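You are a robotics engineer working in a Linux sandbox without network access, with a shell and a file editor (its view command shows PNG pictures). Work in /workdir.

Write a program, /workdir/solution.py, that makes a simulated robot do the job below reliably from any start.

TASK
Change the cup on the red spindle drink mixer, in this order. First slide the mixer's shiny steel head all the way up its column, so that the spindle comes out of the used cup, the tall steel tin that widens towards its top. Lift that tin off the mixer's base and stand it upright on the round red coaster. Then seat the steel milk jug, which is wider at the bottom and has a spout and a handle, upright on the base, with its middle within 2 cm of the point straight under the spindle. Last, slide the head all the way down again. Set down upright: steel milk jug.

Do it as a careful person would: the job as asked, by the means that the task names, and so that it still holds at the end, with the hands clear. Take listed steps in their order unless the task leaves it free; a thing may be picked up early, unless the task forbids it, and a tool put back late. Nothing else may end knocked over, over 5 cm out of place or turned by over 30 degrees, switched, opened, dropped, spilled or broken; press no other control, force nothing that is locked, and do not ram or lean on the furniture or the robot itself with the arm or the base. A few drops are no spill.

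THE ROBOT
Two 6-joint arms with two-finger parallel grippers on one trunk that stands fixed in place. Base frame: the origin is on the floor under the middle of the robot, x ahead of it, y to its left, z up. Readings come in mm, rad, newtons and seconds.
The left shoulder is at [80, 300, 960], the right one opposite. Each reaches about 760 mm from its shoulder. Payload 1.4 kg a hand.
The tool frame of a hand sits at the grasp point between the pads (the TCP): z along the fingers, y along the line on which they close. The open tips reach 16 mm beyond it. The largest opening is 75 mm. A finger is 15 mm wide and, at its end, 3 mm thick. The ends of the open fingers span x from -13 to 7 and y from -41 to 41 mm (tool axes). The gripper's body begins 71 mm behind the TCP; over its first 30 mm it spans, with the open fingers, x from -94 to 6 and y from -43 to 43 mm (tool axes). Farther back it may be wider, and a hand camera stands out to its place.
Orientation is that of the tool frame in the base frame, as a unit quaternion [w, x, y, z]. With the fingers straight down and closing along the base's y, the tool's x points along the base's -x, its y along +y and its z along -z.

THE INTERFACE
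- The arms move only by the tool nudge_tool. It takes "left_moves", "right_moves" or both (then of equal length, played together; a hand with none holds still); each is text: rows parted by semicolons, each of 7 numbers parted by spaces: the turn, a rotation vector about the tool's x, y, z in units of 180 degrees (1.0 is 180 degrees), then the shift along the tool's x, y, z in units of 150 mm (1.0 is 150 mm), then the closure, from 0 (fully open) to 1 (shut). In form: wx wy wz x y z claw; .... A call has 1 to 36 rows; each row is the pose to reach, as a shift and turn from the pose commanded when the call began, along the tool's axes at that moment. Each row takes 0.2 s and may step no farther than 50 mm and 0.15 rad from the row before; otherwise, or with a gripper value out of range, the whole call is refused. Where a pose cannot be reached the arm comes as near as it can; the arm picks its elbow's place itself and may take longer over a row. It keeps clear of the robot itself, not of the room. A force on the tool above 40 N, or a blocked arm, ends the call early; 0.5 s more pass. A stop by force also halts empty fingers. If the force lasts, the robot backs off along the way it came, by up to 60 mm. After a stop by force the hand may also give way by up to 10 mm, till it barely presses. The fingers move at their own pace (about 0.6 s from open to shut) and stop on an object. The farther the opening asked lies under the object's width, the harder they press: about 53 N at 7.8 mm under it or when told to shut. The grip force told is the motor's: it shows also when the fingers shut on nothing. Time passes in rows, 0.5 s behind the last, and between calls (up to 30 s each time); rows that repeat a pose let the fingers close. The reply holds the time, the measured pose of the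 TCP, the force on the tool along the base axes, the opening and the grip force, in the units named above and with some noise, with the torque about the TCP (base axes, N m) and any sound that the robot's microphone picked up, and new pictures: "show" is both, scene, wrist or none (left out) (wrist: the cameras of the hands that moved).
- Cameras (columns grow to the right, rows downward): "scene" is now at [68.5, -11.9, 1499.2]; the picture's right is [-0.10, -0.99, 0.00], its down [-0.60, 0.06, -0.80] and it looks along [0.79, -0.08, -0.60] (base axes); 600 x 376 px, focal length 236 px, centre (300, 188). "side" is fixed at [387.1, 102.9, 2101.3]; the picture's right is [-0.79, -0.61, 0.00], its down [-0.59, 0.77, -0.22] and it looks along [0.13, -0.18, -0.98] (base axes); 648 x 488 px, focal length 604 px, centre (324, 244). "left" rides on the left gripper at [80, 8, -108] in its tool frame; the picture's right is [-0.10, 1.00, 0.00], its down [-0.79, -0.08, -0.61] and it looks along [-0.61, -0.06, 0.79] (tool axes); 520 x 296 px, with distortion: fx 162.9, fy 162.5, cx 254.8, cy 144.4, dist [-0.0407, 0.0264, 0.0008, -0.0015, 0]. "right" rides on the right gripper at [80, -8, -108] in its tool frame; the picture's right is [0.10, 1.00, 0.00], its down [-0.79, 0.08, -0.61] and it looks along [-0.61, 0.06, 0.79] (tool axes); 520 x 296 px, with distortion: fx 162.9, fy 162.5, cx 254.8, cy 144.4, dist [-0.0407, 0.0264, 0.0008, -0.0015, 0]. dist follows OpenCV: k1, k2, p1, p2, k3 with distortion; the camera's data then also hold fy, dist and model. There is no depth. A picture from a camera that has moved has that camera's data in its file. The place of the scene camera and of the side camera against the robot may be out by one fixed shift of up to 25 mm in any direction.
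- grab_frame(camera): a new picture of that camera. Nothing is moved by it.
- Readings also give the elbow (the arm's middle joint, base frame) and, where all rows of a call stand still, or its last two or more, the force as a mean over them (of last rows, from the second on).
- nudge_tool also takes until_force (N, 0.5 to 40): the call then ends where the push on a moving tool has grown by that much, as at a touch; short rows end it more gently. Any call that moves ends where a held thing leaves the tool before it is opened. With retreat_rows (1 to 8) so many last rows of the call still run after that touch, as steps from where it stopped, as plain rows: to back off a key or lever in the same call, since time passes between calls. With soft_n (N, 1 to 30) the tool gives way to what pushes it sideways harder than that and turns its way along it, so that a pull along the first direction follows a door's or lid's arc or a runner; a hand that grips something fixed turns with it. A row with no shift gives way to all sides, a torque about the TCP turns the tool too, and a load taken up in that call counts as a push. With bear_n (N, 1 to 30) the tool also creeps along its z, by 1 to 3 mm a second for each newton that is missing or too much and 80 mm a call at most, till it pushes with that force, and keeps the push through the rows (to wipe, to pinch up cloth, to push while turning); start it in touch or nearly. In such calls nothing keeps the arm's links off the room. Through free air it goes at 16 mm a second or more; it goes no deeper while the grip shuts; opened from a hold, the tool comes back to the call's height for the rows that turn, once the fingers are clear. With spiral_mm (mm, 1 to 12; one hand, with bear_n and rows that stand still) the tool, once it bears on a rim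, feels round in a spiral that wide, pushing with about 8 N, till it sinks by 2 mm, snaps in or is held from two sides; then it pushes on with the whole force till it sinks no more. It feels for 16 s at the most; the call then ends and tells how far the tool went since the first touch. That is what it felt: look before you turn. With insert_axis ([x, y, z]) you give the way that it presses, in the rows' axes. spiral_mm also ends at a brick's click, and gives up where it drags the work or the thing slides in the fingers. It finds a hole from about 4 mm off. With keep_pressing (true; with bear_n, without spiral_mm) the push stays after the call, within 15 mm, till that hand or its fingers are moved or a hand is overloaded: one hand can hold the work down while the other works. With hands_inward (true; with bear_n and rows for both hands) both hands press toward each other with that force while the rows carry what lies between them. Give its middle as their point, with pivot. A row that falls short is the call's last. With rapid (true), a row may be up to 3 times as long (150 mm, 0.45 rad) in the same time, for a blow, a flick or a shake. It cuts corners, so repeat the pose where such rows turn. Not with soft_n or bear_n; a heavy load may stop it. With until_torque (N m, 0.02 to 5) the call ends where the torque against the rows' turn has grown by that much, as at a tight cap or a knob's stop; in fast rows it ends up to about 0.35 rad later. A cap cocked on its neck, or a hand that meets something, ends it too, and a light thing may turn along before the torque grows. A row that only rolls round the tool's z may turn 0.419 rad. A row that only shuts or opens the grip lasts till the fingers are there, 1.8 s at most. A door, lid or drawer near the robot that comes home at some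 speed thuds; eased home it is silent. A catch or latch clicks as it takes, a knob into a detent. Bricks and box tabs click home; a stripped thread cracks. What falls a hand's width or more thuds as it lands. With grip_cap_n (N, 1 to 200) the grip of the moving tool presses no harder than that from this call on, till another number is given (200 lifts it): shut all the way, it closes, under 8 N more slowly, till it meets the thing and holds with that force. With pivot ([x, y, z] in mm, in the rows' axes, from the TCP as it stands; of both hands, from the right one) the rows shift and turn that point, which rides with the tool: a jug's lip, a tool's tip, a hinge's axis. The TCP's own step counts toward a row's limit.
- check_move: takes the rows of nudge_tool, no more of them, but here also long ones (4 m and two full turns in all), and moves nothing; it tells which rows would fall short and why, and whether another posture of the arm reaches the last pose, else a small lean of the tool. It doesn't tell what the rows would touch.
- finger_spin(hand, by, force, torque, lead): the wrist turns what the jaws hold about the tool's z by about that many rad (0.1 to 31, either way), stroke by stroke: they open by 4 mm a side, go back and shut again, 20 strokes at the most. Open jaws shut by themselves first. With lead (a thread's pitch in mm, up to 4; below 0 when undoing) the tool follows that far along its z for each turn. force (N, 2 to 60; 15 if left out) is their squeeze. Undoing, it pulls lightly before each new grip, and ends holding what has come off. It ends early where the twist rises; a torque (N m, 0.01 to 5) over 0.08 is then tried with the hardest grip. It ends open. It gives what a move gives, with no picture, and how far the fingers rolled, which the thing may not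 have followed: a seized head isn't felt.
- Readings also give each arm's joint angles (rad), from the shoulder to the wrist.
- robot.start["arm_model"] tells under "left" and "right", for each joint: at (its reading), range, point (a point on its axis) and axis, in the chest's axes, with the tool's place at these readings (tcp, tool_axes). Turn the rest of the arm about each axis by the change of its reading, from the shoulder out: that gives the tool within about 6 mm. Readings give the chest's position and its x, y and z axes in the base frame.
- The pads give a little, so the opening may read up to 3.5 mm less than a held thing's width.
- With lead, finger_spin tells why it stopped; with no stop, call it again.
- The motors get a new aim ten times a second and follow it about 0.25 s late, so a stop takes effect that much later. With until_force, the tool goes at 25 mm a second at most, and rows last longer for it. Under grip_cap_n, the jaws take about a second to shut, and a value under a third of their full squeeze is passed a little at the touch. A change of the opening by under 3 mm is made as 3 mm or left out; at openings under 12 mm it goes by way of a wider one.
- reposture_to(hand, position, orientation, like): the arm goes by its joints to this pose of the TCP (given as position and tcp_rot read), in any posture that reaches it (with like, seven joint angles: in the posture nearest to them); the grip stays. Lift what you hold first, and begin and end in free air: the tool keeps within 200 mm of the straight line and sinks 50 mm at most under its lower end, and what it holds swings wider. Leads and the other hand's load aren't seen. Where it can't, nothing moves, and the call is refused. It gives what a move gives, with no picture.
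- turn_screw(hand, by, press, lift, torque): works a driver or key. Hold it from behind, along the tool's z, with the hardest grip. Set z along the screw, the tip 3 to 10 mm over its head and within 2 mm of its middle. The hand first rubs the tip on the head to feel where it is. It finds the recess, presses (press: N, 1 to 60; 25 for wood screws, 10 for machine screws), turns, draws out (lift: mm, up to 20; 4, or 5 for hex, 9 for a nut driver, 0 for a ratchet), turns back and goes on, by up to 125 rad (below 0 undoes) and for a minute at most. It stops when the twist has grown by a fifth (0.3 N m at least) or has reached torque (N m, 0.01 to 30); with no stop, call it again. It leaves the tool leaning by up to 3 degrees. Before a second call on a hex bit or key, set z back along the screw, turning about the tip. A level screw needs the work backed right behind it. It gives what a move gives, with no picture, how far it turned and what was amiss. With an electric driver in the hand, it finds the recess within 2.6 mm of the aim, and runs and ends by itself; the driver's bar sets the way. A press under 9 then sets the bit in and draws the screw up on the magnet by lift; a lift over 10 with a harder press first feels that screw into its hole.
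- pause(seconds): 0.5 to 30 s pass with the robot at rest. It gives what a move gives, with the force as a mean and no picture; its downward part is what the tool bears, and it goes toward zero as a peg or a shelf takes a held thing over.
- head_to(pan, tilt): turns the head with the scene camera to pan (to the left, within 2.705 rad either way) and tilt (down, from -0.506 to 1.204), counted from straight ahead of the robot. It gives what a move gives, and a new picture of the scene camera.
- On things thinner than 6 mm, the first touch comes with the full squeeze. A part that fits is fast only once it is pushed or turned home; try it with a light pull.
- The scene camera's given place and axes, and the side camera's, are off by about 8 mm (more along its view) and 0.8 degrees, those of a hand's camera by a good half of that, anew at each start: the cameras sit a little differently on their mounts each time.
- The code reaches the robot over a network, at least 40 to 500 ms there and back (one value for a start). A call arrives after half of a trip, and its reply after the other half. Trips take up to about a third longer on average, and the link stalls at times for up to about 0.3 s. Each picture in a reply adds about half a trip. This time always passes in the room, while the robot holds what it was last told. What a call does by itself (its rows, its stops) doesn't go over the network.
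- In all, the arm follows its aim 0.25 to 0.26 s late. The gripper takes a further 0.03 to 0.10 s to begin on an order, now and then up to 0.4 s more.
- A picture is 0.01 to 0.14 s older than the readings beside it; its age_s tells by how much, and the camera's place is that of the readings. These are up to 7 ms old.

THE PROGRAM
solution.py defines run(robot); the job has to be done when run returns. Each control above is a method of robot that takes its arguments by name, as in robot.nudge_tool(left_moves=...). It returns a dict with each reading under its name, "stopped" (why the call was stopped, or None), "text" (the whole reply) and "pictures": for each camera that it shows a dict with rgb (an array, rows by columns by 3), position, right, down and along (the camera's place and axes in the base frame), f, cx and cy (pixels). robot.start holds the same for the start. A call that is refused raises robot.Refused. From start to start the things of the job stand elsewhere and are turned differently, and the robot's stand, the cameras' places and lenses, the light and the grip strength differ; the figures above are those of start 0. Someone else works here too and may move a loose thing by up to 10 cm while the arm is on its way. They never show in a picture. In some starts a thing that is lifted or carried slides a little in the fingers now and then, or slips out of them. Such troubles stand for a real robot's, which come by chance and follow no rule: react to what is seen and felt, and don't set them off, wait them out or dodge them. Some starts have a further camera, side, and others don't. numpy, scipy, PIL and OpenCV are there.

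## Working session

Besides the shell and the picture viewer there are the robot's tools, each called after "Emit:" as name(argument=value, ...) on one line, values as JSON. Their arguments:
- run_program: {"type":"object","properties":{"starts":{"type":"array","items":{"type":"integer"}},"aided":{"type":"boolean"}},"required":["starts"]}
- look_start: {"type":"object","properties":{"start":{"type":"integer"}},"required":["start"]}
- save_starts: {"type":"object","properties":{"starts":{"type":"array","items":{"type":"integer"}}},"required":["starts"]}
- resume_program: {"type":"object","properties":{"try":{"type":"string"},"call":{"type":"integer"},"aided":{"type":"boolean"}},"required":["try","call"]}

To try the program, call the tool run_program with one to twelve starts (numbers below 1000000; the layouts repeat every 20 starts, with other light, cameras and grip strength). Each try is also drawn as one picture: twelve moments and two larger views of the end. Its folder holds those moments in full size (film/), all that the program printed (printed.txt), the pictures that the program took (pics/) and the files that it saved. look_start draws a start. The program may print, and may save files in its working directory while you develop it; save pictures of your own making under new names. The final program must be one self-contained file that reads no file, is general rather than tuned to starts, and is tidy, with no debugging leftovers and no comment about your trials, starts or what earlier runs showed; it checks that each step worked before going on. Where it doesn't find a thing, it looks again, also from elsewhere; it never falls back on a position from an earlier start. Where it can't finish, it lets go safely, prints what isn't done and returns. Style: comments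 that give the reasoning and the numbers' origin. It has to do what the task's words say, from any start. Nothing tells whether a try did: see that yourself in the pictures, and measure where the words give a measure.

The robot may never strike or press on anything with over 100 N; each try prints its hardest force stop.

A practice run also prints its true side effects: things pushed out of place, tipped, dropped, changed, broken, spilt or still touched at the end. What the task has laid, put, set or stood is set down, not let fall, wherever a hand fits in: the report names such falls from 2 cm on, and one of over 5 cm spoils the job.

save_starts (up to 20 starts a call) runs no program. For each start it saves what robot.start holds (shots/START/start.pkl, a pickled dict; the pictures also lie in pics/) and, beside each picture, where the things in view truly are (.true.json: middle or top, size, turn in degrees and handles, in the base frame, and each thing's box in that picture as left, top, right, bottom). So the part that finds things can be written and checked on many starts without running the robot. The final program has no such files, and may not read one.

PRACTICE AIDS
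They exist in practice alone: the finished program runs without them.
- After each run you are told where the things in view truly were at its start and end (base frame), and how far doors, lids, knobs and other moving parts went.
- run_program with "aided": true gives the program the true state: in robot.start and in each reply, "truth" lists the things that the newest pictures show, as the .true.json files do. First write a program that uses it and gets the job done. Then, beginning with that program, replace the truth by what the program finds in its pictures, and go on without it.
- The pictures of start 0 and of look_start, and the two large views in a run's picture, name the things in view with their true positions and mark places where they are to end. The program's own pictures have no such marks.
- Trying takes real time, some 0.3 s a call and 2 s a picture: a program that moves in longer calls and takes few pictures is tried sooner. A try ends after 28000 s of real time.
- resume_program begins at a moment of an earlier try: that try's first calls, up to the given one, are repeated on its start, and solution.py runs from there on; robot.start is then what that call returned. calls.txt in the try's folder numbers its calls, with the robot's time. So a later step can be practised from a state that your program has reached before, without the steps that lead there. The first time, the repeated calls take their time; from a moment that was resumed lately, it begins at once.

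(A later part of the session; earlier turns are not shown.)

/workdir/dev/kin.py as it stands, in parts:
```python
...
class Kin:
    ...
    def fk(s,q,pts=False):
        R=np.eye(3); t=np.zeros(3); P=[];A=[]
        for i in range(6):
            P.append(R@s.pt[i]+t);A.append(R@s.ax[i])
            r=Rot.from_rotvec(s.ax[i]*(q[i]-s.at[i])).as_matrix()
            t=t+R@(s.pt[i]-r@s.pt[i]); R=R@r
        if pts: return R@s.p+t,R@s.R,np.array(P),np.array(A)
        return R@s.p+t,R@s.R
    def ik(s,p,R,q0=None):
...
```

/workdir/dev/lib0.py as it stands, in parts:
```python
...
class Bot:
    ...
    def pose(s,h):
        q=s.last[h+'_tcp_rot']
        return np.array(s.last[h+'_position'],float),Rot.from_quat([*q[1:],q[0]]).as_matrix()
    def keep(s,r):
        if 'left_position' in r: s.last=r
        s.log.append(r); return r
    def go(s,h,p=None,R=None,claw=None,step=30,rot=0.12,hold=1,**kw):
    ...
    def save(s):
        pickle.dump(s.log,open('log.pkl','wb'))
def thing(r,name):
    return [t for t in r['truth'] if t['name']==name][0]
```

View /workdir/dev/a.png

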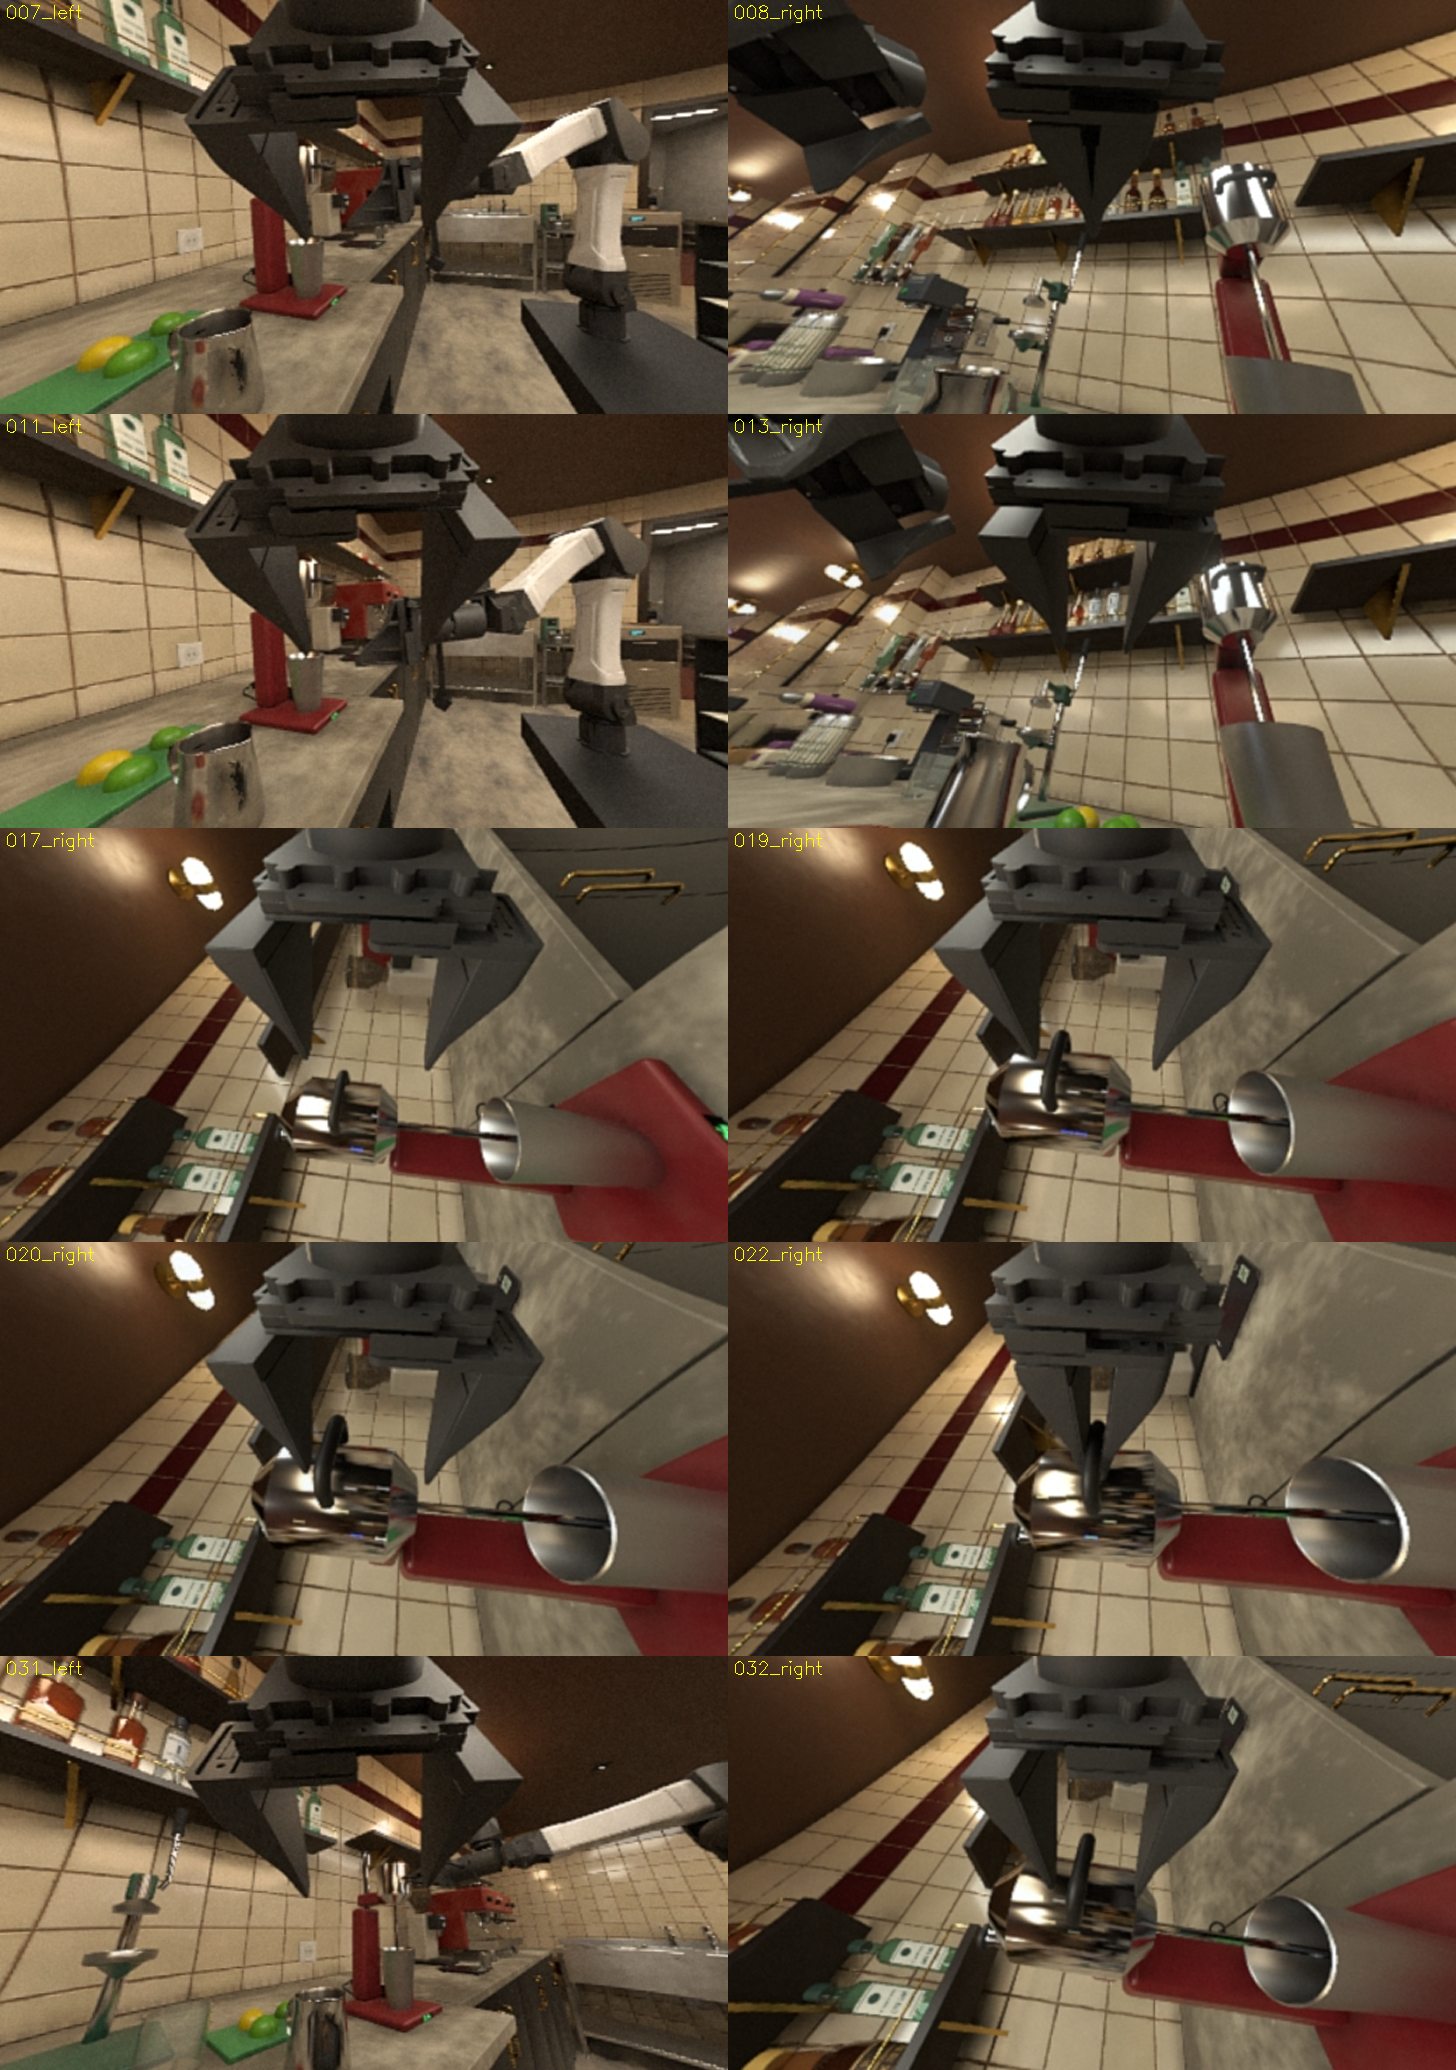

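```bash
cd /workdir; python3 - <<'E'
import pickle
L=pickle.load(open('runs/003_start7/log.pkl','rb'))
for i in range(17,29):
    r=L[i]
    print(i,'|'.join(l for l in r['text'].split('\n') if not l.startswith(('left','chest','head','right_elbow','right joints','right_tcp','right_open','right_grip')))[:700])
E
sed -n 18,30p runs/003_start7/calls.txt | cut -c1-300
```

```text
17 time_s: 27.6|right_position: [590.8, -188.8, 1223.8]|right_contact_force: [-1.0, 1.0, 1.4]|right_ft_torque: [0.02, -0.05, -0.06]|right_joint angles: [0.183, 0.099, 0.0, 1.796, -0.417, 1.754, 1.553]|stopped in row 3 (right hand): the force on the tool changed by as much as was asked; the commanded pose now lies on the row's line, as far along as the tool got
18 time_s: 29.4|right_position: [586.3, -187.7, 1245.3]|right_contact_force: [0.0, -0.7, 0.9]|right_mean force: [1.17, 0.39, 2.06]|right_ft_torque: [-0.02, 0.0, -0.01]|right_joint angles: [0.185, 0.091, 0.0, 1.787, -0.471, 1.751, 1.56]|stopped in row 3 (right hand): the held thing left the tool; the commanded pose is now the measured one
19 time_s: 31.4|right_position: [589.2, -186.4, 1245.5]|right_contact_force: [-0.9, -1.5, -5.6]|right_mean force: [-0.99, -1.47, -6.16]|right_ft_torque: [0.29, -0.33, 0.19]|right_joint angles: [0.187, 0.091, 0.0, 1.669, -0.227, 1.752, 1.567]
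20 taken
21 time_s: 33.6|right_position: [590.6, -186.1, 1245.7]|right_contact_force: [-7.8, -2.7, -7.5]|right_mean force: [-8.47, -2.78, -9.27]|right_ft_torque: [0.49, -0.29, 0.12]|right_joint angles: [0.187, 0.096, 0.0, 1.635, -0.173, 1.752, 1.567]
22 taken
23 time_s: 35.7|right_position: [590.9, -185.9, 1246.2]|right_contact_force: [-8.3, -2.1, -7.1]|right_mean force: [-8.32, -2.92, -6.83]|right_ft_torque: [0.6, 0.1, 0.16]|right_joint angles: [0.19, 0.098, 0.0, 1.632, -0.173, 1.759, 1.564]
24 taken
25 time_s: 38.4|right_position: [591.2, -186.6, 1243.9]|right_contact_force: [-2.5, -1.5, -1.1]|right_mean force: [-7.49, -1.93, -7.06]|right_ft_torque: [0.16, -0.09, 0.0]|right_joint angles: [0.188, 0.098, 0.0, 1.635, -0.168, 1.761, 1.573]|stops so far: 1|stopped in row 5 (right hand): the arm was blocked; the commanded pose is now the measured one
26 taken
27 taken
28 time_s: 40.8|right_position: [591.1, -186.8, 1237.6]|right_contact_force: [-4.5, -1.4, 0.4]|right_mean force: [-4.42, -0.98, 0.13]|right_ft_torque: [0.02, -0.07, -0.09]|right_joint angles: [0.188, 0.098, 0.0, 1.639, -0.154, 1.761, 1.56]|stops so far: 1
18 29.4 s nudge_tool
19 31.4 s nudge_tool
20 31.6 s grab_frame
21 33.6 s nudge_tool
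22 33.8 s grab_frame
23 35.7 s nudge_tool
24 35.9 s grab_frame
25 38.4 s nudge_tool
26 38.5 s grab_frame
27 38.8 s grab_frame
28 40.8 s nudge_tool
29 42.4 s nudge_tool
30 48.3 s pause
```

```bash
cd /workdir; cat >> dev/lib0.py <<'E'
def brief(r,h):
    return '%5.1f'%r['time_s']+' p '+str(r[h+'_position'])+' F '+str(r.get(h+'_mean force',r[h+'_contact_force']))+' T '+str(r[h+'_ft_torque'])+' q '+str(r[h+'_joint angles'])+' op %s %s '%(r[h+'_opening'],r[h+'_gripper_force'])+str(r['stopped'] or '')[:90]+' '.join(l for l in r['text'].split('\n') if 'sound' in l or 'hear' in l)
def rel(b,h,d,n=1,hold=2,w=(0,0,0),**kw):
    p0,R0=b.pose(h); d=R0.T@np.array(d,float); w=R0.T@np.radians(w)
    rows=[np.r_[w*f/np.pi,d*f/150,b.claw[h]] for f in list(np.arange(1,n+1)/n)+[1]*hold]
    r=b.keep(b.r.nudge_tool(**{h+'_moves':';'.join(' '.join('%.5f'%v for v in x) for x in rows)},**kw))
    print(brief(r,h)); return r
E
cat > dev/e3.py <<'E'
def run(robot):
    b=Bot(robot); b.claw['right']=1
    try:
        for i in range(14):
            r=rel(b,'right',[0,0,15],2,show='scene')
            print('   head',thing(r,'mixer head')['now'],thing(r,'drink mixer')['centre'])
            if r['stopped']: break
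    finally: b.save()
E
cat dev/lib0.py dev/e3.py > solution.py
```

```text
(no output)
```

Emit:
resume_program(try="003_start7", call=18, aided=true)

```text
start 7: the program ran to its end; ended at 41 s after 7 calls; force stops 0; side effects: drink mixer head is still touched; picture: runs/004_start7/film.png
truly, at the start (base frame, mm): mixer head middle [684.0, -190.0, 1215.0], slid to -0.0 (shut 0.0, open 120.0); mixing tin middle [670.0, -190.0, 985.0], turned 0.0 degrees; cork coaster middle [596.0, 265.0, 902.0], turned 166.0 degrees; steel milk jug middle [615.0, 88.0, 955.0], turned 0.0 degrees; drink mixer base top [670.0, -190.0, 920.0], turned -90.0 degrees; mixer spindle middle [670.0, -190.0, 1038.0], turned to 0.0 degrees (shut 0.0, open 360.0); mixer speed knob middle [760.0, -245.0, 933.0], turned to 0.0 degrees (shut 0.0, open 120.0); drink mixer middle [705.0, -190.0, 1116.0], turned -90.0 degrees; rocks glass middle [780.0, 210.0, 943.0], turned 0.0 degrees; garnish drawer middle [692.0, 24.0, 751.0], slid to 0.0 (shut 0.0, open 400.0); rocks glass middle [800.0, 430.0, 943.0], turned 0.0 degrees
truly, at the end (base frame, mm): mixer head middle [684.0, -190.0, 1215.0], slid to -0.0 (shut 0.0, open 120.0); mixing tin middle [670.0, -190.0, 985.0], turned 0.0 degrees; cork coaster middle [596.0, 265.0, 902.0], turned 166.0 degrees; steel milk jug middle [615.0, 88.0, 955.0], turned 0.0 degrees; drink mixer base top [670.0, -190.0, 920.0], turned -90.0 degrees; mixer spindle middle [670.0, -190.0, 1038.0], turned to 0.0 degrees (shut 0.0, open 360.0); drink mixer middle [705.0, -190.0, 1116.0], turned -90.0 degrees; mixer speed knob middle [760.0, -245.0, 933.0], turned to 0.0 degrees (shut 0.0, open 120.0); lime half middle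 [795.0, 0.0, 926.0], turned 0.0 degrees; drink mixer cord middle [900.0, -258.0, 929.0]; lime half middle [853.0, 0.0, 926.0], turned 0.0 degrees; rocks glass middle [780.0, 210.0, 943.0], turned 0.0 degrees; drink mixer plug middle [920.0, -290.0, 921.0], turned 0.0 degrees; lime half middle [795.0, 75.0, 926.0], turned 0.0 degrees; garnish board middle [820.0, 40.0, 906.0], turned 3.0 degrees
truly, parts that move: mixer head slides from 0 (shut) to 120 (open) mm: -0 at the start, -0 to 0.2 on the way, -0 at the end; mixer spindle turns from 0 (shut) to 360 (open) degrees: 0 at the start, 0 to 0 on the way, 0 at the end; mixer speed knob turns from 0 (shut) to 120 (open) degrees: 0 at the start, 0 to 0 on the way, 0 at the end; garnish drawer slides from 0 (shut) to 400 (open) mm: 0 at the start, 0 to 0 on the way, 0 at the end
 31.1 p [587.7, -187.2, 1245.3] F [-5.93, -1.45, -5.35] T [0.11, -0.15, -0.04] q [0.185, 0.091, 0.0, 1.754, -0.4, 1.751, 1.562] op 9.0 59.0 
   head 0.1 [705.0, -190.0, 1116.0]
 32.6 p [589.1, -186.4, 1245.6] F [-9.79, -1.85, -7.81] T [0.26, -0.22, -0.04] q [0.187, 0.091, 0.0, 1.7, -0.291, 1.752, 1.566] op 9.0 59.0 
   head 0.1 [705.0, -190.0, 1116.0]
 34.2 p [590.4, -187.2, 1245.9] F [-8.68, -1.33, -9.11] T [0.35, -0.34, 0.02] q [0.185, 0.094, 0.0, 1.653, -0.204, 1.751, 1.569] op 9.0 59.0 
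   head 0.1 [705.0, -190.0, 1116.0]
 35.8 p [591.2, -186.9, 1246.2] F [-6.76, -1.41, -10.72] T [0.34, -0.13, 0.05] q [0.185, 0.101, 0.0, 1.606, -0.126, 1.751, 1.569] op 9.0 58.8 
   head 0.1 [705.0, -190.0, 1116.0]
 37.3 p [592.2, -186.2, 1246.8] F [-7.81, -1.73, -13.4] T [0.44, -0.34, 0.05] q [0.187, 0.112, 0.0, 1.552, -0.042, 1.751, 1.569] op 9.0 58.9 
   head 0.1 [705.0, -190.0, 1116.0]
 38.9 p [592.8, -185.8, 1247.1] F [-7.14, -1.36, -15.37] T [0.55, -0.43, 0.08] q [0.187, 0.124, 0.0, 1.501, 0.033, 1.751, 1.569] op 9.4 58.9 
   head 0.1 [705.0, -190.0, 1116.0]
 41.0 p [594.1, -185.9, 1242.7] F [-6.85, -1.55, -16.09] T [0.12, -0.11, -0.03] q [0.185, 0.141, 0.0, 1.445, 0.127, 1.749, 1.576] op 9.4 59.8 stopped in row 4 (right hand): the arm was blocked; the commanded pose is now the measured
   head -0.0 [705.0, -190.0, 1116.0]
```

```bash
cd /workdir; cat > dev/e3.py <<'E'
def run(robot):
    b=Bot(robot); b.claw['right']=1
    def st(r): print('   head',thing(r,'mixer head')['now'],thing(r,'drink mixer')['centre'],thing(r,'drink mixer')['tilt'], r['text'].split('\n')[-1][:200])
    try:
        p0,R0=b.pose('right')
        ax=(R0.T@[0,0,1]).tolist()
        for i in range(3):
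            try:
                r=rel(b,'right',[0,0,0],1,hold=20,show='scene',bear_n=28,insert_axis=ax); st(r)
            except robot.Refused as e: print('refused',e); break
            if r['stopped']: break
        r=b.go('right',p0,R0,show='scene'); st(r)
        r=rel(b,'right',[0,0,120],8,w=(0,-20,0),show='scene'); st(r)
        if not r['stopped']:
          for i in range(6):
            r=rel(b,'right',[0,0,20],2,w=(0,-3,0),show='scene'); st(r)
            if r['stopped']: break
    finally: b.save()
E
cat dev/lib0.py dev/e3.py > solution.py
```

```text
(no output)
```

Emit:
resume_program(try="003_start7", call=18, aided=true)

```text
start 7: the program ran to its end; ended at 45 s after 4 calls; force stops 0; side effects: drink mixer was pushed out of place; drink mixer head is still touched; picture: runs/005_start7/film.png
truly, at the start (base frame, mm): mixer head middle [684.0, -190.0, 1215.0], slid to -0.0 (shut 0.0, open 120.0); mixing tin middle [670.0, -190.0, 985.0], turned 0.0 degrees; cork coaster middle [596.0, 265.0, 902.0], turned 166.0 degrees; steel milk jug middle [615.0, 88.0, 955.0], turned 0.0 degrees; drink mixer base top [670.0, -190.0, 920.0], turned -90.0 degrees; mixer spindle middle [670.0, -190.0, 1038.0], turned to 0.0 degrees (shut 0.0, open 360.0); mixer speed knob middle [760.0, -245.0, 933.0], turned to 0.0 degrees (shut 0.0, open 120.0); drink mixer middle [705.0, -190.0, 1116.0], turned -90.0 degrees; rocks glass middle [780.0, 210.0, 943.0], turned 0.0 degrees; garnish drawer middle [692.0, 24.0, 751.0], slid to 0.0 (shut 0.0, open 400.0); rocks glass middle [800.0, 430.0, 943.0], turned 0.0 degrees
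truly, at the end (base frame, mm): mixer head middle [728.0, -189.0, 1229.0], slid to 0.1 (shut 0.0, open 120.0); mixing tin middle [683.0, -189.0, 1003.0], turned 0.0 degrees; cork coaster middle [596.0, 265.0, 902.0], turned 166.0 degrees; steel milk jug middle [615.0, 88.0, 955.0], turned 0.0 degrees; drink mixer base top [675.0, -189.0, 939.0], turned -90.0 degrees; mixer spindle middle [691.0, -189.0, 1056.0], turned to 0.0 degrees (shut 0.0, open 360.0); drink mixer middle [736.0, -189.0, 1128.0], turned -90.0 degrees; mixer speed knob middle [765.0, -245.0, 939.0], turned to 0.0 degrees (shut 0.0, open 120.0); lime half middle [795.0, 0.0, 926.0], turned 0.0 degrees; drink mixer cord middle [901.0, -259.0, 926.0]; lime half middle [853.0, 0.0, 926.0], turned 0.0 degrees; drink mixer plug middle [920.0, -290.0, 921.0], turned 0.0 degrees; rocks glass middle [780.0, 210.0, 943.0], turned 0.0 degrees; lime half middle [795.0, 75.0, 926.0], turned 0.0 degrees; garnish board middle [820.0, 40.0, 906.0], turned 3.0 degrees
truly, parts that move: mixer head slides from 0 (shut) to 120 (open) mm: -0 at the start, -0 to 0.3 on the way, 0.1 at the end; mixer spindle turns from 0 (shut) to 360 (open) degrees: 0 at the start, 0 to 0 on the way, 0 at the end; mixer speed knob turns from 0 (shut) to 120 (open) degrees: 0 at the start, 0 to 0 on the way, 0 at the end; garnish drawer slides from 0 (shut) to 400 (open) mm: 0 at the start, 0 to 0 on the way, 0 at the end
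 34.5 p [598.4, -186.0, 1250.1] F [-10.56, -2.27, -10.54] T [0.48, -0.31, -0.08] q [0.185, 0.14, 0.0, 1.494, 0.0, 1.752, 1.571] op 9.0 59.0 
   head 0.2 [709.0, -190.0, 1118.0] 1 head pan, tilt: [-0.04, 0.646]
 39.9 p [613.7, -185.3, 1251.0] F [-11.4, -2.96, -20.16] T [0.28, -0.33, -0.25] q [0.178, 0.351, 0.0, 0.962, 0.581, 1.745, 1.587] op 9.8 58.9 stopped in row 21 (right hand): the arm was blocked; the commanded pose is now the measure
   head 0.3 [715.0, -190.0, 1121.0] 3 stopped in row 21 (right hand): the arm was blocked; the commanded pose is now the measured one
 41.9 right aim [ 586.3 -188.  1245.1] err [7.8 1.3 3.4] rot [ 0.  -1.   0.4] F [-6.4, -0.4, 1.8] op 9.0 59.0 
   head 0.2 [709.0, -189.0, 1118.0] 1 stops so far: 1
 45.2 p [631.8, -185.6, 1271.2] F [-12.26, -2.61, -12.95] T [0.15, 0.42, 0.03] q [0.171, 0.278, 0.0, 1.534, -0.478, 1.744, 1.567] op 9.4 58.8 stopped in row 10 (right hand): the arm was blocked; the commanded pose is now the measure
   head 0.1 [736.0, -189.0, 1128.0] 8 stopped in row 10 (right hand): the arm was blocked; the commanded pose is now the measured one
```

```bash
cd /workdir; cat > dev/r.py <<'E'
import sys; sys.path.insert(0,'dev')
from kin import *
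from cam import pose
np.set_printoptions(precision=3,suppress=True,linewidth=200)
S7=pickle.load(open('runs/003_start7/log.pkl','rb'))[0]
k=Kin('right',S7)
L=pickle.load(open('runs/004_start7/log.pkl','rb'))
p0,R0=pose(L[0],'right'); q0=np.array(L[0]['right_joint angles'])[J]
print(k.fk(q0)[0],p0)
p0,R0=k.fk(q0)
pc=p0.copy()
for i,r in enumerate(L[1:7]):
    Rm=pose(L[i],'right')[1]
    pc=pc+R0@Rm.T@[0,0,15]
    qc,e=k.ik(pc,R0,q0); q=np.array(r['right_joint angles'])[J]
    pp,RR,P,A=k.fk(q,True)
    F=np.array(r['right_contact_force']);T=np.array(r['right_ft_torque'])
    tau=-(np.cross(A,pp-P)@F/1000+A@T)
    print(pc-pp,'dq',qc-q,'tau',tau,'k',tau/(qc-q))
E
python3 dev/r.py
```

```text
[ 586.258 -187.855 1245.557] [ 586.3 -188.  1245.1]
[-1.707 -0.32  15.831] dq [ 0.    -0.002 -0.024 -0.012  0.    -0.002] tau [-0.22  -0.515 -1.89  -0.733  0.091  0.057] k [-191478.862     241.789      78.187      62.583   48224.578     -28.628]
[-3.415 -1.546 30.461] dq [-0.002 -0.003 -0.029 -0.061 -0.001 -0.006] tau [ 0.537 -0.682 -2.776 -1.18  -0.13   0.003] k [-276.721  233.743   96.683   19.221  138.13    -0.544]
[-5.734 -0.991 44.797] dq [ 0.    -0.006 -0.04  -0.089  0.    -0.009] tau [-0.245 -1.903 -3.838 -1.73   0.162  0.032] k [-1067.036   297.123    94.82     19.393   696.441    -3.552]
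[-8.779 -1.448 59.115] dq [ 0.001 -0.013 -0.054 -0.107  0.001 -0.009] tau [-0.162 -3.025 -4.652 -2.307  0.153  0.108] k [-304.641  233.913   86.588   21.487  291.532  -11.899]
[-12.303  -3.087  73.498] dq [-0.001 -0.022 -0.061 -0.131  0.001 -0.009] tau [ 0.45  -3.569 -5.099 -2.493 -0.031  0.086] k [-403.334  160.235   83.154   18.965  -35.879   -9.403]
[-16.332  -3.694  87.645] dq [-0.001 -0.031 -0.074 -0.146  0.001 -0.009] tau [ 0.234 -4.383 -5.976 -2.967  0.076  0.087] k [-334.477  139.584   81.184   20.313   59.208   -9.396]
```

```bash
cd /workdir; cat >> dev/lib0.py <<'E'
J=[0,1,3,4,5,6]
KP=np.array([80,80,80,20,10,10.])
class Kin:
    def __init__(s,m):
        s.at=np.array(m['at'])[J]; s.rng=np.array(m['range'])[J]
        s.pt=np.array(m['point'])[J]+[0,0,960]; s.ax=np.array(m['axis'])[J]; s.ax/=np.linalg.norm(s.ax,axis=1)[:,None]
        s.p=np.array(m['tcp'])+[0,0,960]; s.R=Rot.from_matrix(np.array(m['tool_axes']).T).as_matrix()
    def fk(s,q,pts=False):
        R=np.eye(3); t=np.zeros(3); P=[];A=[]
        for i in range(6):
            P.append(R@s.pt[i]+t);A.append(R@s.ax[i])
            r=Rot.from_rotvec(s.ax[i]*(q[i]-s.at[i])).as_matrix()
            t=t+R@(s.pt[i]-r@s.pt[i]); R=R@r
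        if pts: return R@s.p+t,R@s.R,np.array(P),np.array(A)
        return R@s.p+t,R@s.R
    def ik(s,p,R,q0=None):
        q=s.at.copy() if q0 is None else q0.copy()
        for k in range(100):
            pp,RR,P,A=s.fk(q,True)
            e=np.r_[p-pp,200*Rot.from_matrix(R@RR.T).as_rotvec()]
            if np.linalg.norm(e)<0.05: break
            Jm=np.vstack([np.cross(A,pp-P).T,200*A.T])
            dq=np.linalg.solve(Jm.T@Jm+100*np.eye(6),Jm.T@e)
            dq*=min(1,0.3/np.abs(dq).max())
            q=np.clip(q+dq,s.rng[:,0],s.rng[:,1])
        return q,np.linalg.norm(e)
    def lead(s,p,R,F,q0):
        q,e=s.ik(p,R,q0); pp,RR,P,A=s.fk(q,True)
        return s.fk(q+(np.cross(A,pp-P)@np.array(F,float))/1000/KP)
def play(b,h,cmd,poses,**kw):
    rows=[np.r_[Rot.from_matrix(cmd[1].T@R).as_rotvec()/np.pi,cmd[1].T@(p-cmd[0])/150,b.claw[h]] for p,R in poses]
    r=b.keep(b.r.nudge_tool(**{h+'_moves':';'.join(' '.join('%.5f'%v for v in x) for x in rows)},**kw))
    print(brief(r,h)); return r
E
python3 - <<'E' >> dev/lib0.py
import pickle
print('MODEL=',pickle.load(open('/workdir/shots/7/start.pkl','rb'))['arm_model'])
E
cat > dev/e3.py <<'E'
def run(robot):
    b=Bot(robot); b.claw['right']=1; k=Kin(MODEL['right'])
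    def st(r): print('   head',thing(r,'mixer head')['now'],thing(r,'drink mixer')['centre'],thing(r,'drink mixer')['tilt'])
    try:
        p0,R0=b.pose('right'); q0=np.array(b.last['right_joint angles'])[J]
        for Fm in (15,20,25,30):
            p,R=b.pose('right'); cmd=(p,R)
            poses=[k.lead(p,R0,[-0.1*f,0,f],q0) for f in np.linspace(2,Fm,12)]
            print('lead',poses[-1][0]-p)
            r=play(b,'right',cmd,poses,show='scene'); st(r)
            if not r['stopped']:
                r=play(b,'right',poses[-1],[k.lead(b.pose('right')[0],R0,[0,0,f],q0) for f in np.linspace(Fm,0,10)][1:],show='scene'); st(r)
            if thing(r,'mixer head')['now']>60: break
    finally: b.save()
E
cat dev/lib0.py dev/e3.py > solution.py
```

```text
(no output)
```

Emit:
resume_program(try="003_start7", call=18, aided=true)

```text
start 7: the program ran to its end; ended at 44 s after 4 calls; force stops 0; side effects: drink mixer head is still touched; picture: runs/006_start7/film.png
truly, at the start (base frame, mm): mixer head middle [684.0, -190.0, 1215.0], slid to -0.0 (shut 0.0, open 120.0); mixing tin middle [670.0, -190.0, 985.0], turned 0.0 degrees; cork coaster middle [596.0, 265.0, 902.0], turned 166.0 degrees; steel milk jug middle [615.0, 88.0, 955.0], turned 0.0 degrees; drink mixer base top [670.0, -190.0, 920.0], turned -90.0 degrees; mixer spindle middle [670.0, -190.0, 1038.0], turned to 0.0 degrees (shut 0.0, open 360.0); mixer speed knob middle [760.0, -245.0, 933.0], turned to 0.0 degrees (shut 0.0, open 120.0); drink mixer middle [705.0, -190.0, 1116.0], turned -90.0 degrees; rocks glass middle [780.0, 210.0, 943.0], turned 0.0 degrees; garnish drawer middle [692.0, 24.0, 751.0], slid to 0.0 (shut 0.0, open 400.0); rocks glass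 middle [800.0, 430.0, 943.0], turned 0.0 degrees
truly, at the end (base frame, mm): mixer head middle [668.0, -191.0, 1244.0], slid to 26.6 (shut 0.0, open 120.0); mixing tin middle [649.0, -192.0, 988.0], turned 1.0 degrees; cork coaster middle [596.0, 265.0, 902.0], turned 166.0 degrees; steel milk jug middle [615.0, 88.0, 955.0], turned 0.0 degrees; drink mixer base top [648.0, -191.0, 923.0], turned -89.0 degrees; mixer spindle middle [650.0, -191.0, 1067.0], turned to -0.0 degrees (shut 0.0, open 360.0); drink mixer middle [686.0, -191.0, 1118.0], turned -89.0 degrees; mixer speed knob middle [739.0, -245.0, 934.0], turned to 0.0 degrees (shut 0.0, open 120.0); rocks glass middle [780.0, 210.0, 943.0], turned 0.0 degrees; lime half middle [795.0, 0.0, 926.0], turned 0.0 degrees; drink mixer cord middle [887.0, -243.0, 931.0]
truly, parts that move: mixer head slides from 0 (shut) to 120 (open) mm: -0 at the start, -0 to 26.6 on the way, 26.6 at the end; mixer spindle turns from 0 (shut) to 360 (open) degrees: 0 at the start, 0 to 0 on the way, -0 at the end; mixer speed knob turns from 0 (shut) to 120 (open) degrees: 0 at the start, 0 to 0 on the way, 0 at the end; garnish drawer slides from 0 (shut) to 400 (open) mm: 0 at the start, 0 to 0 on the way, 0 at the end
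lead [-61.2  -9.9 139.7]
 33.2 p [586.6, -188.2, 1245.5] F [-1.3, -1.2, -3.7] T [0.1, -0.37, 0.02] q [0.185, 0.089, 0.0, 1.772, -0.435, 1.751, 1.562] op 9.0 59.0 stopped in row 12 (right hand): the arm was blocked; the commanded pose is now the measure
   head -0.0 [705.0, -190.0, 1116.0] 0
lead [-91.1 -15.1 181.8]
 36.9 p [587.0, -186.8, 1245.8] F [-3.8, -1.3, -3.6] T [0.12, -0.28, 0.0] q [0.187, 0.089, 0.0, 1.752, -0.394, 1.752, 1.562] op 9.0 59.3 stopped in row 12 (right hand): the arm was blocked; the commanded pose is now the measure
   head -0.0 [705.0, -190.0, 1116.0] 0
lead [-125.3  -21.5  220.9]
 40.5 p [586.8, -186.4, 1246.1] F [-4.0, -1.5, -6.5] T [0.23, -0.28, 0.05] q [0.188, 0.089, 0.0, 1.751, -0.394, 1.752, 1.562] op 9.0 58.9 stopped in row 12 (right hand): the arm was blocked; the commanded pose is now the measure
   head -0.0 [705.0, -190.0, 1116.0] 0
lead [-163.2  -28.7  256.2]
 43.9 p [569.0, -189.4, 1274.0] F [-12.1, -3.8, -5.8] T [0.09, 0.32, 0.07] q [0.187, 0.028, 0.0, 1.752, -0.384, 1.745, 1.56] op 9.4 59.1 stopped in row 12 (right hand): the arm was blocked; the commanded pose is now the measure
   head 26.6 [686.0, -191.0, 1117.0] 1
```

```bash
cd /workdir; cat > dev/e3.py <<'E'
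def run(robot):
    b=Bot(robot); b.claw['right']=1; k=Kin(MODEL['right'])
    out=[]
    try:
        q0=np.array(b.last['right_joint angles'])[J]
        p0,R0=k.fk(q0); cmd=(p0,R0)
        for F in ([0,0,0],[0,0,4],[0,0,8],[-5,0,5],[-10,0,0],[0,0,-4],[0,0,-8],[-8,0,-8],[6,0,-6],[10,0,-4],[0,5,-3],[0,-5,-3],[0,0,0]):
            tgt=k.lead(p0,R0,F,q0)
            n=5; w=Rot.from_matrix(cmd[1].T@tgt[1]).as_rotvec()
            poses=[(cmd[0]+(tgt[0]-cmd[0])*f,cmd[1]@Rot.from_rotvec(w*f).as_matrix()) for f in list(np.arange(1,n+1)/n)+[1]*2]
            r=play(b,'right',cmd,poses); cmd=tgt
            if r['stopped']: break
            r=b.keep(robot.pause(seconds=2))
            out.append((F,k.ik(*tgt,q0)[0],r))
        pickle.dump(out,open('id.pkl','wb'))
    finally: b.save()
E
cat dev/lib0.py dev/e3.py | sed 's/    print(brief(r,h)); return r/    return r/' > solution.py
```

```text
(no output)
```

Emit:
resume_program(try="003_start7", call=18)

```text
start 7: the program ran to its end; ended at 42 s after 5 calls; force stops 0; side effects: drink mixer head is still touched; picture: runs/007_start7/film.png
truly, at the start (base frame, mm): mixer head middle [684.0, -190.0, 1215.0], slid to -0.0 (shut 0.0, open 120.0); mixing tin middle [670.0, -190.0, 985.0], turned 0.0 degrees; cork coaster middle [596.0, 265.0, 902.0], turned 166.0 degrees; steel milk jug middle [615.0, 88.0, 955.0], turned 0.0 degrees; drink mixer base top [670.0, -190.0, 920.0], turned -90.0 degrees; mixer spindle middle [670.0, -190.0, 1038.0], turned to 0.0 degrees (shut 0.0, open 360.0); mixer speed knob middle [760.0, -245.0, 933.0], turned to 0.0 degrees (shut 0.0, open 120.0); drink mixer middle [705.0, -190.0, 1116.0], turned -90.0 degrees; rocks glass middle [780.0, 210.0,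 943.0], turned 0.0 degrees; garnish drawer middle [692.0, 24.0, 751.0], slid to 0.0 (shut 0.0, open 400.0); rocks glass middle [800.0, 430.0, 943.0], turned 0.0 degrees
truly, at the end (base frame, mm): mixer head middle [684.0, -190.0, 1215.0], slid to -0.0 (shut 0.0, open 120.0); mixing tin middle [670.0, -190.0, 985.0], turned 0.0 degrees; cork coaster middle [596.0, 265.0, 902.0], turned 166.0 degrees; steel milk jug middle [615.0, 88.0, 955.0], turned 0.0 degrees; drink mixer base top [670.0, -190.0, 920.0], turned -90.0 degrees; mixer spindle middle [670.0, -190.0, 1038.0], turned to -0.0 degrees (shut 0.0, open 360.0); drink mixer middle [705.0, -190.0, 1116.0], turned -90.0 degrees; mixer speed knob middle [760.0, -245.0, 933.0], turned to 0.0 degrees (shut 0.0, open 120.0); lime half middle [795.0, 0.0, 926.0], turned 0.0 degrees; drink mixer cord middle [900.0, -258.0, 929.0]; rocks glass middle [780.0, 210.0, 943.0], turned 0.0 degrees; lime half middle [853.0, 0.0, 926.0], turned 0.0 degrees; drink mixer plug middle [920.0, -290.0, 921.0], turned 0.0 degrees; lime half middle [795.0, 75.0, 926.0], turned 0.0 degrees; garnish board middle [820.0, 40.0, 906.0], turned 3.0 degrees
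truly, parts that move: mixer head slides from 0 (shut) to 120 (open) mm: -0 at the start, -0 to 0.2 on the way, -0 at the end; mixer spindle turns from 0 (shut) to 360 (open) degrees: 0 at the start, 0 to 0 on the way, -0 at the end; mixer speed knob turns from 0 (shut) to 120 (open) degrees: 0 at the start, 0 to 0 on the way, 0 at the end; garnish drawer slides from 0 (shut) to 400 (open) mm: 0 at the start, 0 to 0 on the way, 0 at the end
```

```bash
cd /workdir; cat > dev/r.py <<'E'
import sys; sys.path.insert(0,'dev')
from kin import *
np.set_printoptions(precision=3,suppress=True,linewidth=200)
k=Kin('right',pickle.load(open('shots/7/start.pkl','rb')))
D=[];T_=[]
for F0,qc,r in pickle.load(open('runs/007_start7/id.pkl','rb')):
    q=np.array(r['right_joint angles'])[J]
    pp,RR,P,A=k.fk(q,True)
    F=np.array(r.get('right_mean force',r['right_contact_force']));T=np.array(r['right_ft_torque'])
    tau=-(np.cross(A,pp-P)@F/1000+A@T)
    print(F0,F,np.round(pp,1),'dq',qc-q,'tau',np.round(tau,1))
    D.append(qc-q);T_.append(tau)
D=np.array(D);T_=np.array(T_)
for j in range(6):
    c=np.polyfit(D[:,j],T_[:,j],1); print(j,c,np.std(np.polyval(c,D[:,j])-T_[:,j]))
E
python3 dev/r.py
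```

```text
[0, 0, 0] [ 0.35 -0.01  0.35] [ 586.8 -187.7 1244.5] dq [ 0.    -0.002  0.     0.     0.     0.   ] tau [ 0.   0.2  0.2  0.1  0.  -0. ]
[0, 0, 4] [ 0.35 -0.14 -4.35] [ 586.2 -187.  1246.8] dq [-0.002 -0.026 -0.02  -0.054 -0.     0.017] tau [ 0.1 -2.1 -1.9 -0.8 -0.   0.2]
0 [-59.313   0.005] 4.336808689942018e-18
1 [93.52   0.338] 2.220446049250313e-16
2 [108.491   0.232] 2.7755575615628914e-16
3 [17.671  0.138] 1.5265566588595902e-16
4 [455.982   0.025] 3.469446951953614e-18
5 [10.537 -0.009] 6.938893903907228e-18
```

```bash
cd /workdir; python3 -c "
import pickle
L=pickle.load(open('runs/007_start7/log.pkl','rb')); print(L[-1]['stopped'], L[-1]['right_mean force'])"
cat > dev/e3.py <<'E'
def run(robot):
    b=Bot(robot); b.claw['right']=1; k=Kin(MODEL['right'])
    out=[]
    try:
        q0=np.array(b.last['right_joint angles'])[J]
        p0,R0=k.fk(q0); cmd=(p0,R0)
        E=np.eye(6)
        for dq in ([-0.05*E[1],-0.1*E[1],0.03*E[1],-0.05*E[2],-0.1*E[2],0.05*E[2],0.1*E[2],-0.1*E[3],-0.15*E[3],-0.2*E[3],-0.25*E[3],0.1*E[3],0.2*E[3],0.03*E[0],-0.03*E[0],0.1*E[4],-0.1*E[4],0.1*E[5],-0.1*E[5],0.2*E[5],-0.2*E[5]]):
            tgt=k.fk(q0+dq)
            n=5; w=Rot.from_matrix(cmd[1].T@tgt[1]).as_rotvec()
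            poses=[(cmd[0]+(tgt[0]-cmd[0])*f,cmd[1]@Rot.from_rotvec(w*f).as_matrix()) for f in list(np.arange(1,n+1)/n)+[1]*8]
            r=play(b,'right',cmd,poses); cmd=tgt
            out.append((r['stopped'] and r['stopped'][30:50],q0+dq,r))
            if r['stopped']: cmd=k.fk(np.array(b.last['right_joint angles'])[J])
        pickle.dump(out,open('id.pkl','wb'))
    finally: b.save()
E
cat dev/lib0.py dev/e3.py | sed 's/    print(brief(r,h)); return r/    return r/' > solution.py; sed -i 's/007_start7/008_start7/' dev/r.py
```

```text
stopped in row 7 (right hand): the arm was blocked; the commanded pose is now the measured one [1.62, 0.31, -7.6]
```

Emit:
resume_program(try="003_start7", call=18)

```text
start 7: the program ran to its end; ended at 99 s after 21 calls; force stops 0; side effects: drink mixer head is still touched; picture: runs/008_start7/film.png
truly, at the start (base frame, mm): mixer head middle [684.0, -190.0, 1215.0], slid to -0.0 (shut 0.0, open 120.0); mixing tin middle [670.0, -190.0, 985.0], turned 0.0 degrees; cork coaster middle [596.0, 265.0, 902.0], turned 166.0 degrees; steel milk jug middle [615.0, 88.0, 955.0], turned 0.0 degrees; drink mixer base top [670.0, -190.0, 920.0], turned -90.0 degrees; mixer spindle middle [670.0, -190.0, 1038.0], turned to 0.0 degrees (shut 0.0, open 360.0); mixer speed knob middle [760.0, -245.0, 933.0], turned to 0.0 degrees (shut 0.0, open 120.0); drink mixer middle [705.0, -190.0, 1116.0], turned -90.0 degrees; rocks glass middle [780.0, 210.0, 943.0], turned 0.0 degrees; garnish drawer middle [692.0, 24.0, 751.0], slid to 0.0 (shut 0.0, open 400.0); rocks glass middle [800.0, 430.0, 943.0], turned 0.0 degrees
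truly, at the end (base frame, mm): mixer head middle [684.0, -190.0, 1215.0], slid to -0.0 (shut 0.0, open 120.0); mixing tin middle [670.0, -190.0, 985.0], turned 0.0 degrees; cork coaster middle [596.0, 265.0, 902.0], turned 166.0 degrees; steel milk jug middle [615.0, 88.0, 955.0], turned 0.0 degrees; drink mixer base top [670.0, -190.0, 920.0], turned -90.0 degrees; mixer spindle middle [670.0, -190.0, 1038.0], turned to -0.0 degrees (shut 0.0, open 360.0); drink mixer middle [705.0, -190.0, 1116.0], turned -90.0 degrees; mixer speed knob middle [760.0, -245.0, 933.0], turned to 0.0 degrees (shut 0.0, open 120.0); lime half middle [795.0, 0.0, 926.0], turned 0.0 degrees; drink mixer cord middle [900.0, -258.0, 929.0]; rocks glass middle [780.0, 210.0, 943.0], turned 0.0 degrees; lime half middle [853.0, 0.0, 926.0], turned 0.0 degrees; drink mixer plug middle [920.0, -290.0, 921.0], turned 0.0 degrees; lime half middle [795.0, 75.0, 926.0], turned 0.0 degrees; garnish board middle [820.0, 40.0, 906.0], turned 3.0 degrees
truly, parts that move: mixer head slides from 0 (shut) to 120 (open) mm: -0 at the start, -0 to 0.2 on the way, -0 at the end; mixer spindle turns from 0 (shut) to 360 (open) degrees: 0 at the start, 0 to 0 on the way, -0 at the end; mixer speed knob turns from 0 (shut) to 120 (open) degrees: 0 at the start, 0 to 0 on the way, 0 at the end; garnish drawer slides from 0 (shut) to 400 (open) mm: 0 at the start, 0 to 0 on the way, 0 at the end
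```

```bash
cd /workdir; sed -i 's/    D.append/    if not F0: D.append/' dev/r.py; python3 dev/r.py
```

```text
None [13.73  2.45 -0.04] [ 585.3 -188.  1247.4] dq [ 0.    -0.046  0.003 -0.007  0.     0.   ] tau [ 0.1 -3.7 -0.  -0.2 -0.  -0. ]
None [25.03  4.31  1.26] [ 583.6 -187.4 1249.6] dq [-0.002 -0.089  0.007 -0.021 -0.001  0.001] tau [ 0.2 -6.4  0.3 -0.3 -0.1 -0. ]
None [-10.16  -1.62  -0.13] [ 587.2 -188.8 1243. ] dq [ 0.002  0.027 -0.004  0.004  0.     0.   ] tau [-0.1  2.6 -0.1  0.1  0.   0. ]
None [-8.32 -1.37 -6.18] [ 587.3 -187.8 1245.7] dq [ 0.     0.    -0.031 -0.038 -0.001  0.   ] tau [-0.1 -0.7 -2.8 -1.1 -0.   0.1]
None [-11.5   -2.25  -8.78] [ 588.9 -187.5 1246.9] dq [ 0.    -0.002 -0.048 -0.096 -0.001  0.   ] tau [-0.  -1.  -3.8 -1.6  0.   0. ]
None [11.23  2.05  5.97] [ 585.2 -187.1 1244.7] dq [-0.002 -0.003  0.025  0.054 -0.001  0.   ] tau [-0.  -0.3  2.5  0.7  0.1 -0.1]
None [17.35  3.3   9.11] [ 584.  -188.4 1244.2] dq [ 0.    -0.005  0.051  0.105 -0.001  0.   ] tau [-0.  -0.4  4.   1.2  0.  -0. ]
None [-7.13 -0.9  -5.09] [ 585.8 -189.  1245.6] dq [ 0.002 -0.007 -0.03  -0.023  0.     0.003] tau [-0.1 -0.5 -2.3 -0.8 -0.   0.1]
None [-4.96 -0.78 -3.11] [ 585.6 -188.  1246. ] dq [ 0.    -0.007 -0.028 -0.075  0.     0.005] tau [-0.  -0.3 -1.6 -0.7 -0.   0. ]
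None [-6.74 -1.2  -3.41] [ 585.6 -188.2 1246.5] dq [ 0.    -0.007 -0.028 -0.123 -0.001  0.005] tau [-0.1 -0.1 -1.8 -0.8  0.   0. ]
: the arm was blocke [-5.75 -1.05 -3.46] [ 585.3 -188.2 1245.4] dq [ 0.    -0.008 -0.037 -0.157 -0.001  0.005] tau [ 0.1 -0.1 -1.6 -0.5 -0.1  0.1]
None [2.01 0.44 0.21] [ 586.8 -187.9 1243.6] dq [ 0.     0.     0.003  0.086 -0.001  0.   ] tau [-0.  -0.3  0.3  0.2 -0.  -0. ]
None [6.55 1.22 3.39] [ 587.4 -187.6 1242.3] dq [ 0.     0.002  0.022  0.137  0.    -0.004] tau [ 0.1  0.1  1.8  0.9 -0.1 -0.1]
None [ 3.19 -2.52  2.15] [ 586.4 -185.1 1245. ] dq [ 0.018  0.     0.009 -0.021 -0.022  0.   ] tau [ 1.4  0.1  0.8  0.2 -0.3 -0.1]
None [1.05 4.05 1.59] [ 587.6 -191.4 1244.4] dq [-0.023  0.     0.007 -0.019  0.     0.   ] tau [-1.7  0.1  0.5  0.1  0.3 -0.1]
None [3.   1.04 1.55] [ 587.5 -191.  1245.7] dq [-0.007  0.     0.005 -0.01   0.059  0.   ] tau [-0.6 -0.3  0.5  0.1  0.4  0. ]
None [2.53 0.26 0.49] [ 585.8 -184.6 1244.7] dq [ 0.005 -0.002  0.002 -0.003 -0.065  0.   ] tau [ 0.5 -0.6  0.1 -0.1 -0.4 -0. ]
None [ 1.61 -0.48  1.4 ] [ 586.2 -186.2 1245.3] dq [ 0.005 -0.002  0.002 -0.003  0.025  0.086] tau [ 0.3  0.   0.4 -0.   0.1  0.8]
None [ 1.44 -0.95  0.22] [ 586.5 -186.7 1244.5] dq [ 0.003 -0.002  0.002 -0.002  0.016 -0.088] tau [ 0.2 -0.2  0.1  0.1  0.1 -0.8]
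None [-0.01 -0.5  -0.47] [ 586.4 -186.7 1245.7] dq [ 0.002 -0.002  0.002 -0.005  0.013  0.168] tau [ 0.2 -0.4 -0.4 -0.2  0.2  1.6]
None [ 0.97 -0.61  0.84] [ 586.7 -187.  1244.4] dq [ 0.002 -0.002  0.002  0.002  0.011 -0.165] tau [ 0.1  0.2  0.4  0.2 -0.1 -1.6]
0 [73.124 -0.001] 0.13143260963030856
1 [74.116 -0.051] 0.3386236334447319
2 [78.061  0.051] 0.2704487609339773
3 [ 8.946 -0.081] 0.34068401951543187
4 [6.631 0.003] 0.09062383380678092
5 [ 9.57  -0.012] 0.05250828783348437
```

```bash
cd /workdir; sed -i 's/KP=np.array(\[80,80,80,20,10,10.\])/KP=np.array([80,80,80,10,10,10.])/' dev/lib0.py
cat > dev/e3.py <<'E'
def run(robot):
    b=Bot(robot); b.claw['right']=1; k=Kin(MODEL['right'])
    def st(r): print('   head',thing(r,'mixer head')['now'],thing(r,'drink mixer')['centre'],thing(r,'drink mixer')['tilt'])
    try:
        q0=np.array(b.last['right_joint angles'])[J]
        p0,R0=k.fk(q0); cmd=(p0,R0); Z=np.array([0,0,1.])
        def push(F,d,fx=0):
            nonlocal cmd
            p,_=k.fk(np.array(b.last['right_joint angles'])[J])
            V=np.array([fx,0,1.])
            poses=[k.lead(p,R0,f*V,q0) for f in np.linspace(0,F,10)[1:]]
            if d: poses+=[k.lead(p+s*Z,R0,F*V,q0) for s in np.linspace(0,d,7)[1:]]
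            poses+=poses[-1:]*4
            poses+=[k.lead(p+d*Z,R0,f*V,q0) for f in np.linspace(F,0,9)[1:]]
            r=play(b,'right',cmd,poses,show='scene'); st(r)
            cmd=k.fk(np.array(b.last['right_joint angles'])[J]) if r['stopped'] else poses[-1]
            return thing(r,'mixer head')['now']
        for F in (14,16,18,20,22,24):
            if push(F,0)>5: break
        push(F,40); push(F,40); push(F,40); push(F,20)
        for F in (-4,-7,-10,-13,-16,-19):
            if push(F,0)<110: break
        push(F,-60); push(F,-60)
    finally: b.save()
E
cat dev/lib0.py dev/e3.py > solution.py
```

```text
(no output)
```

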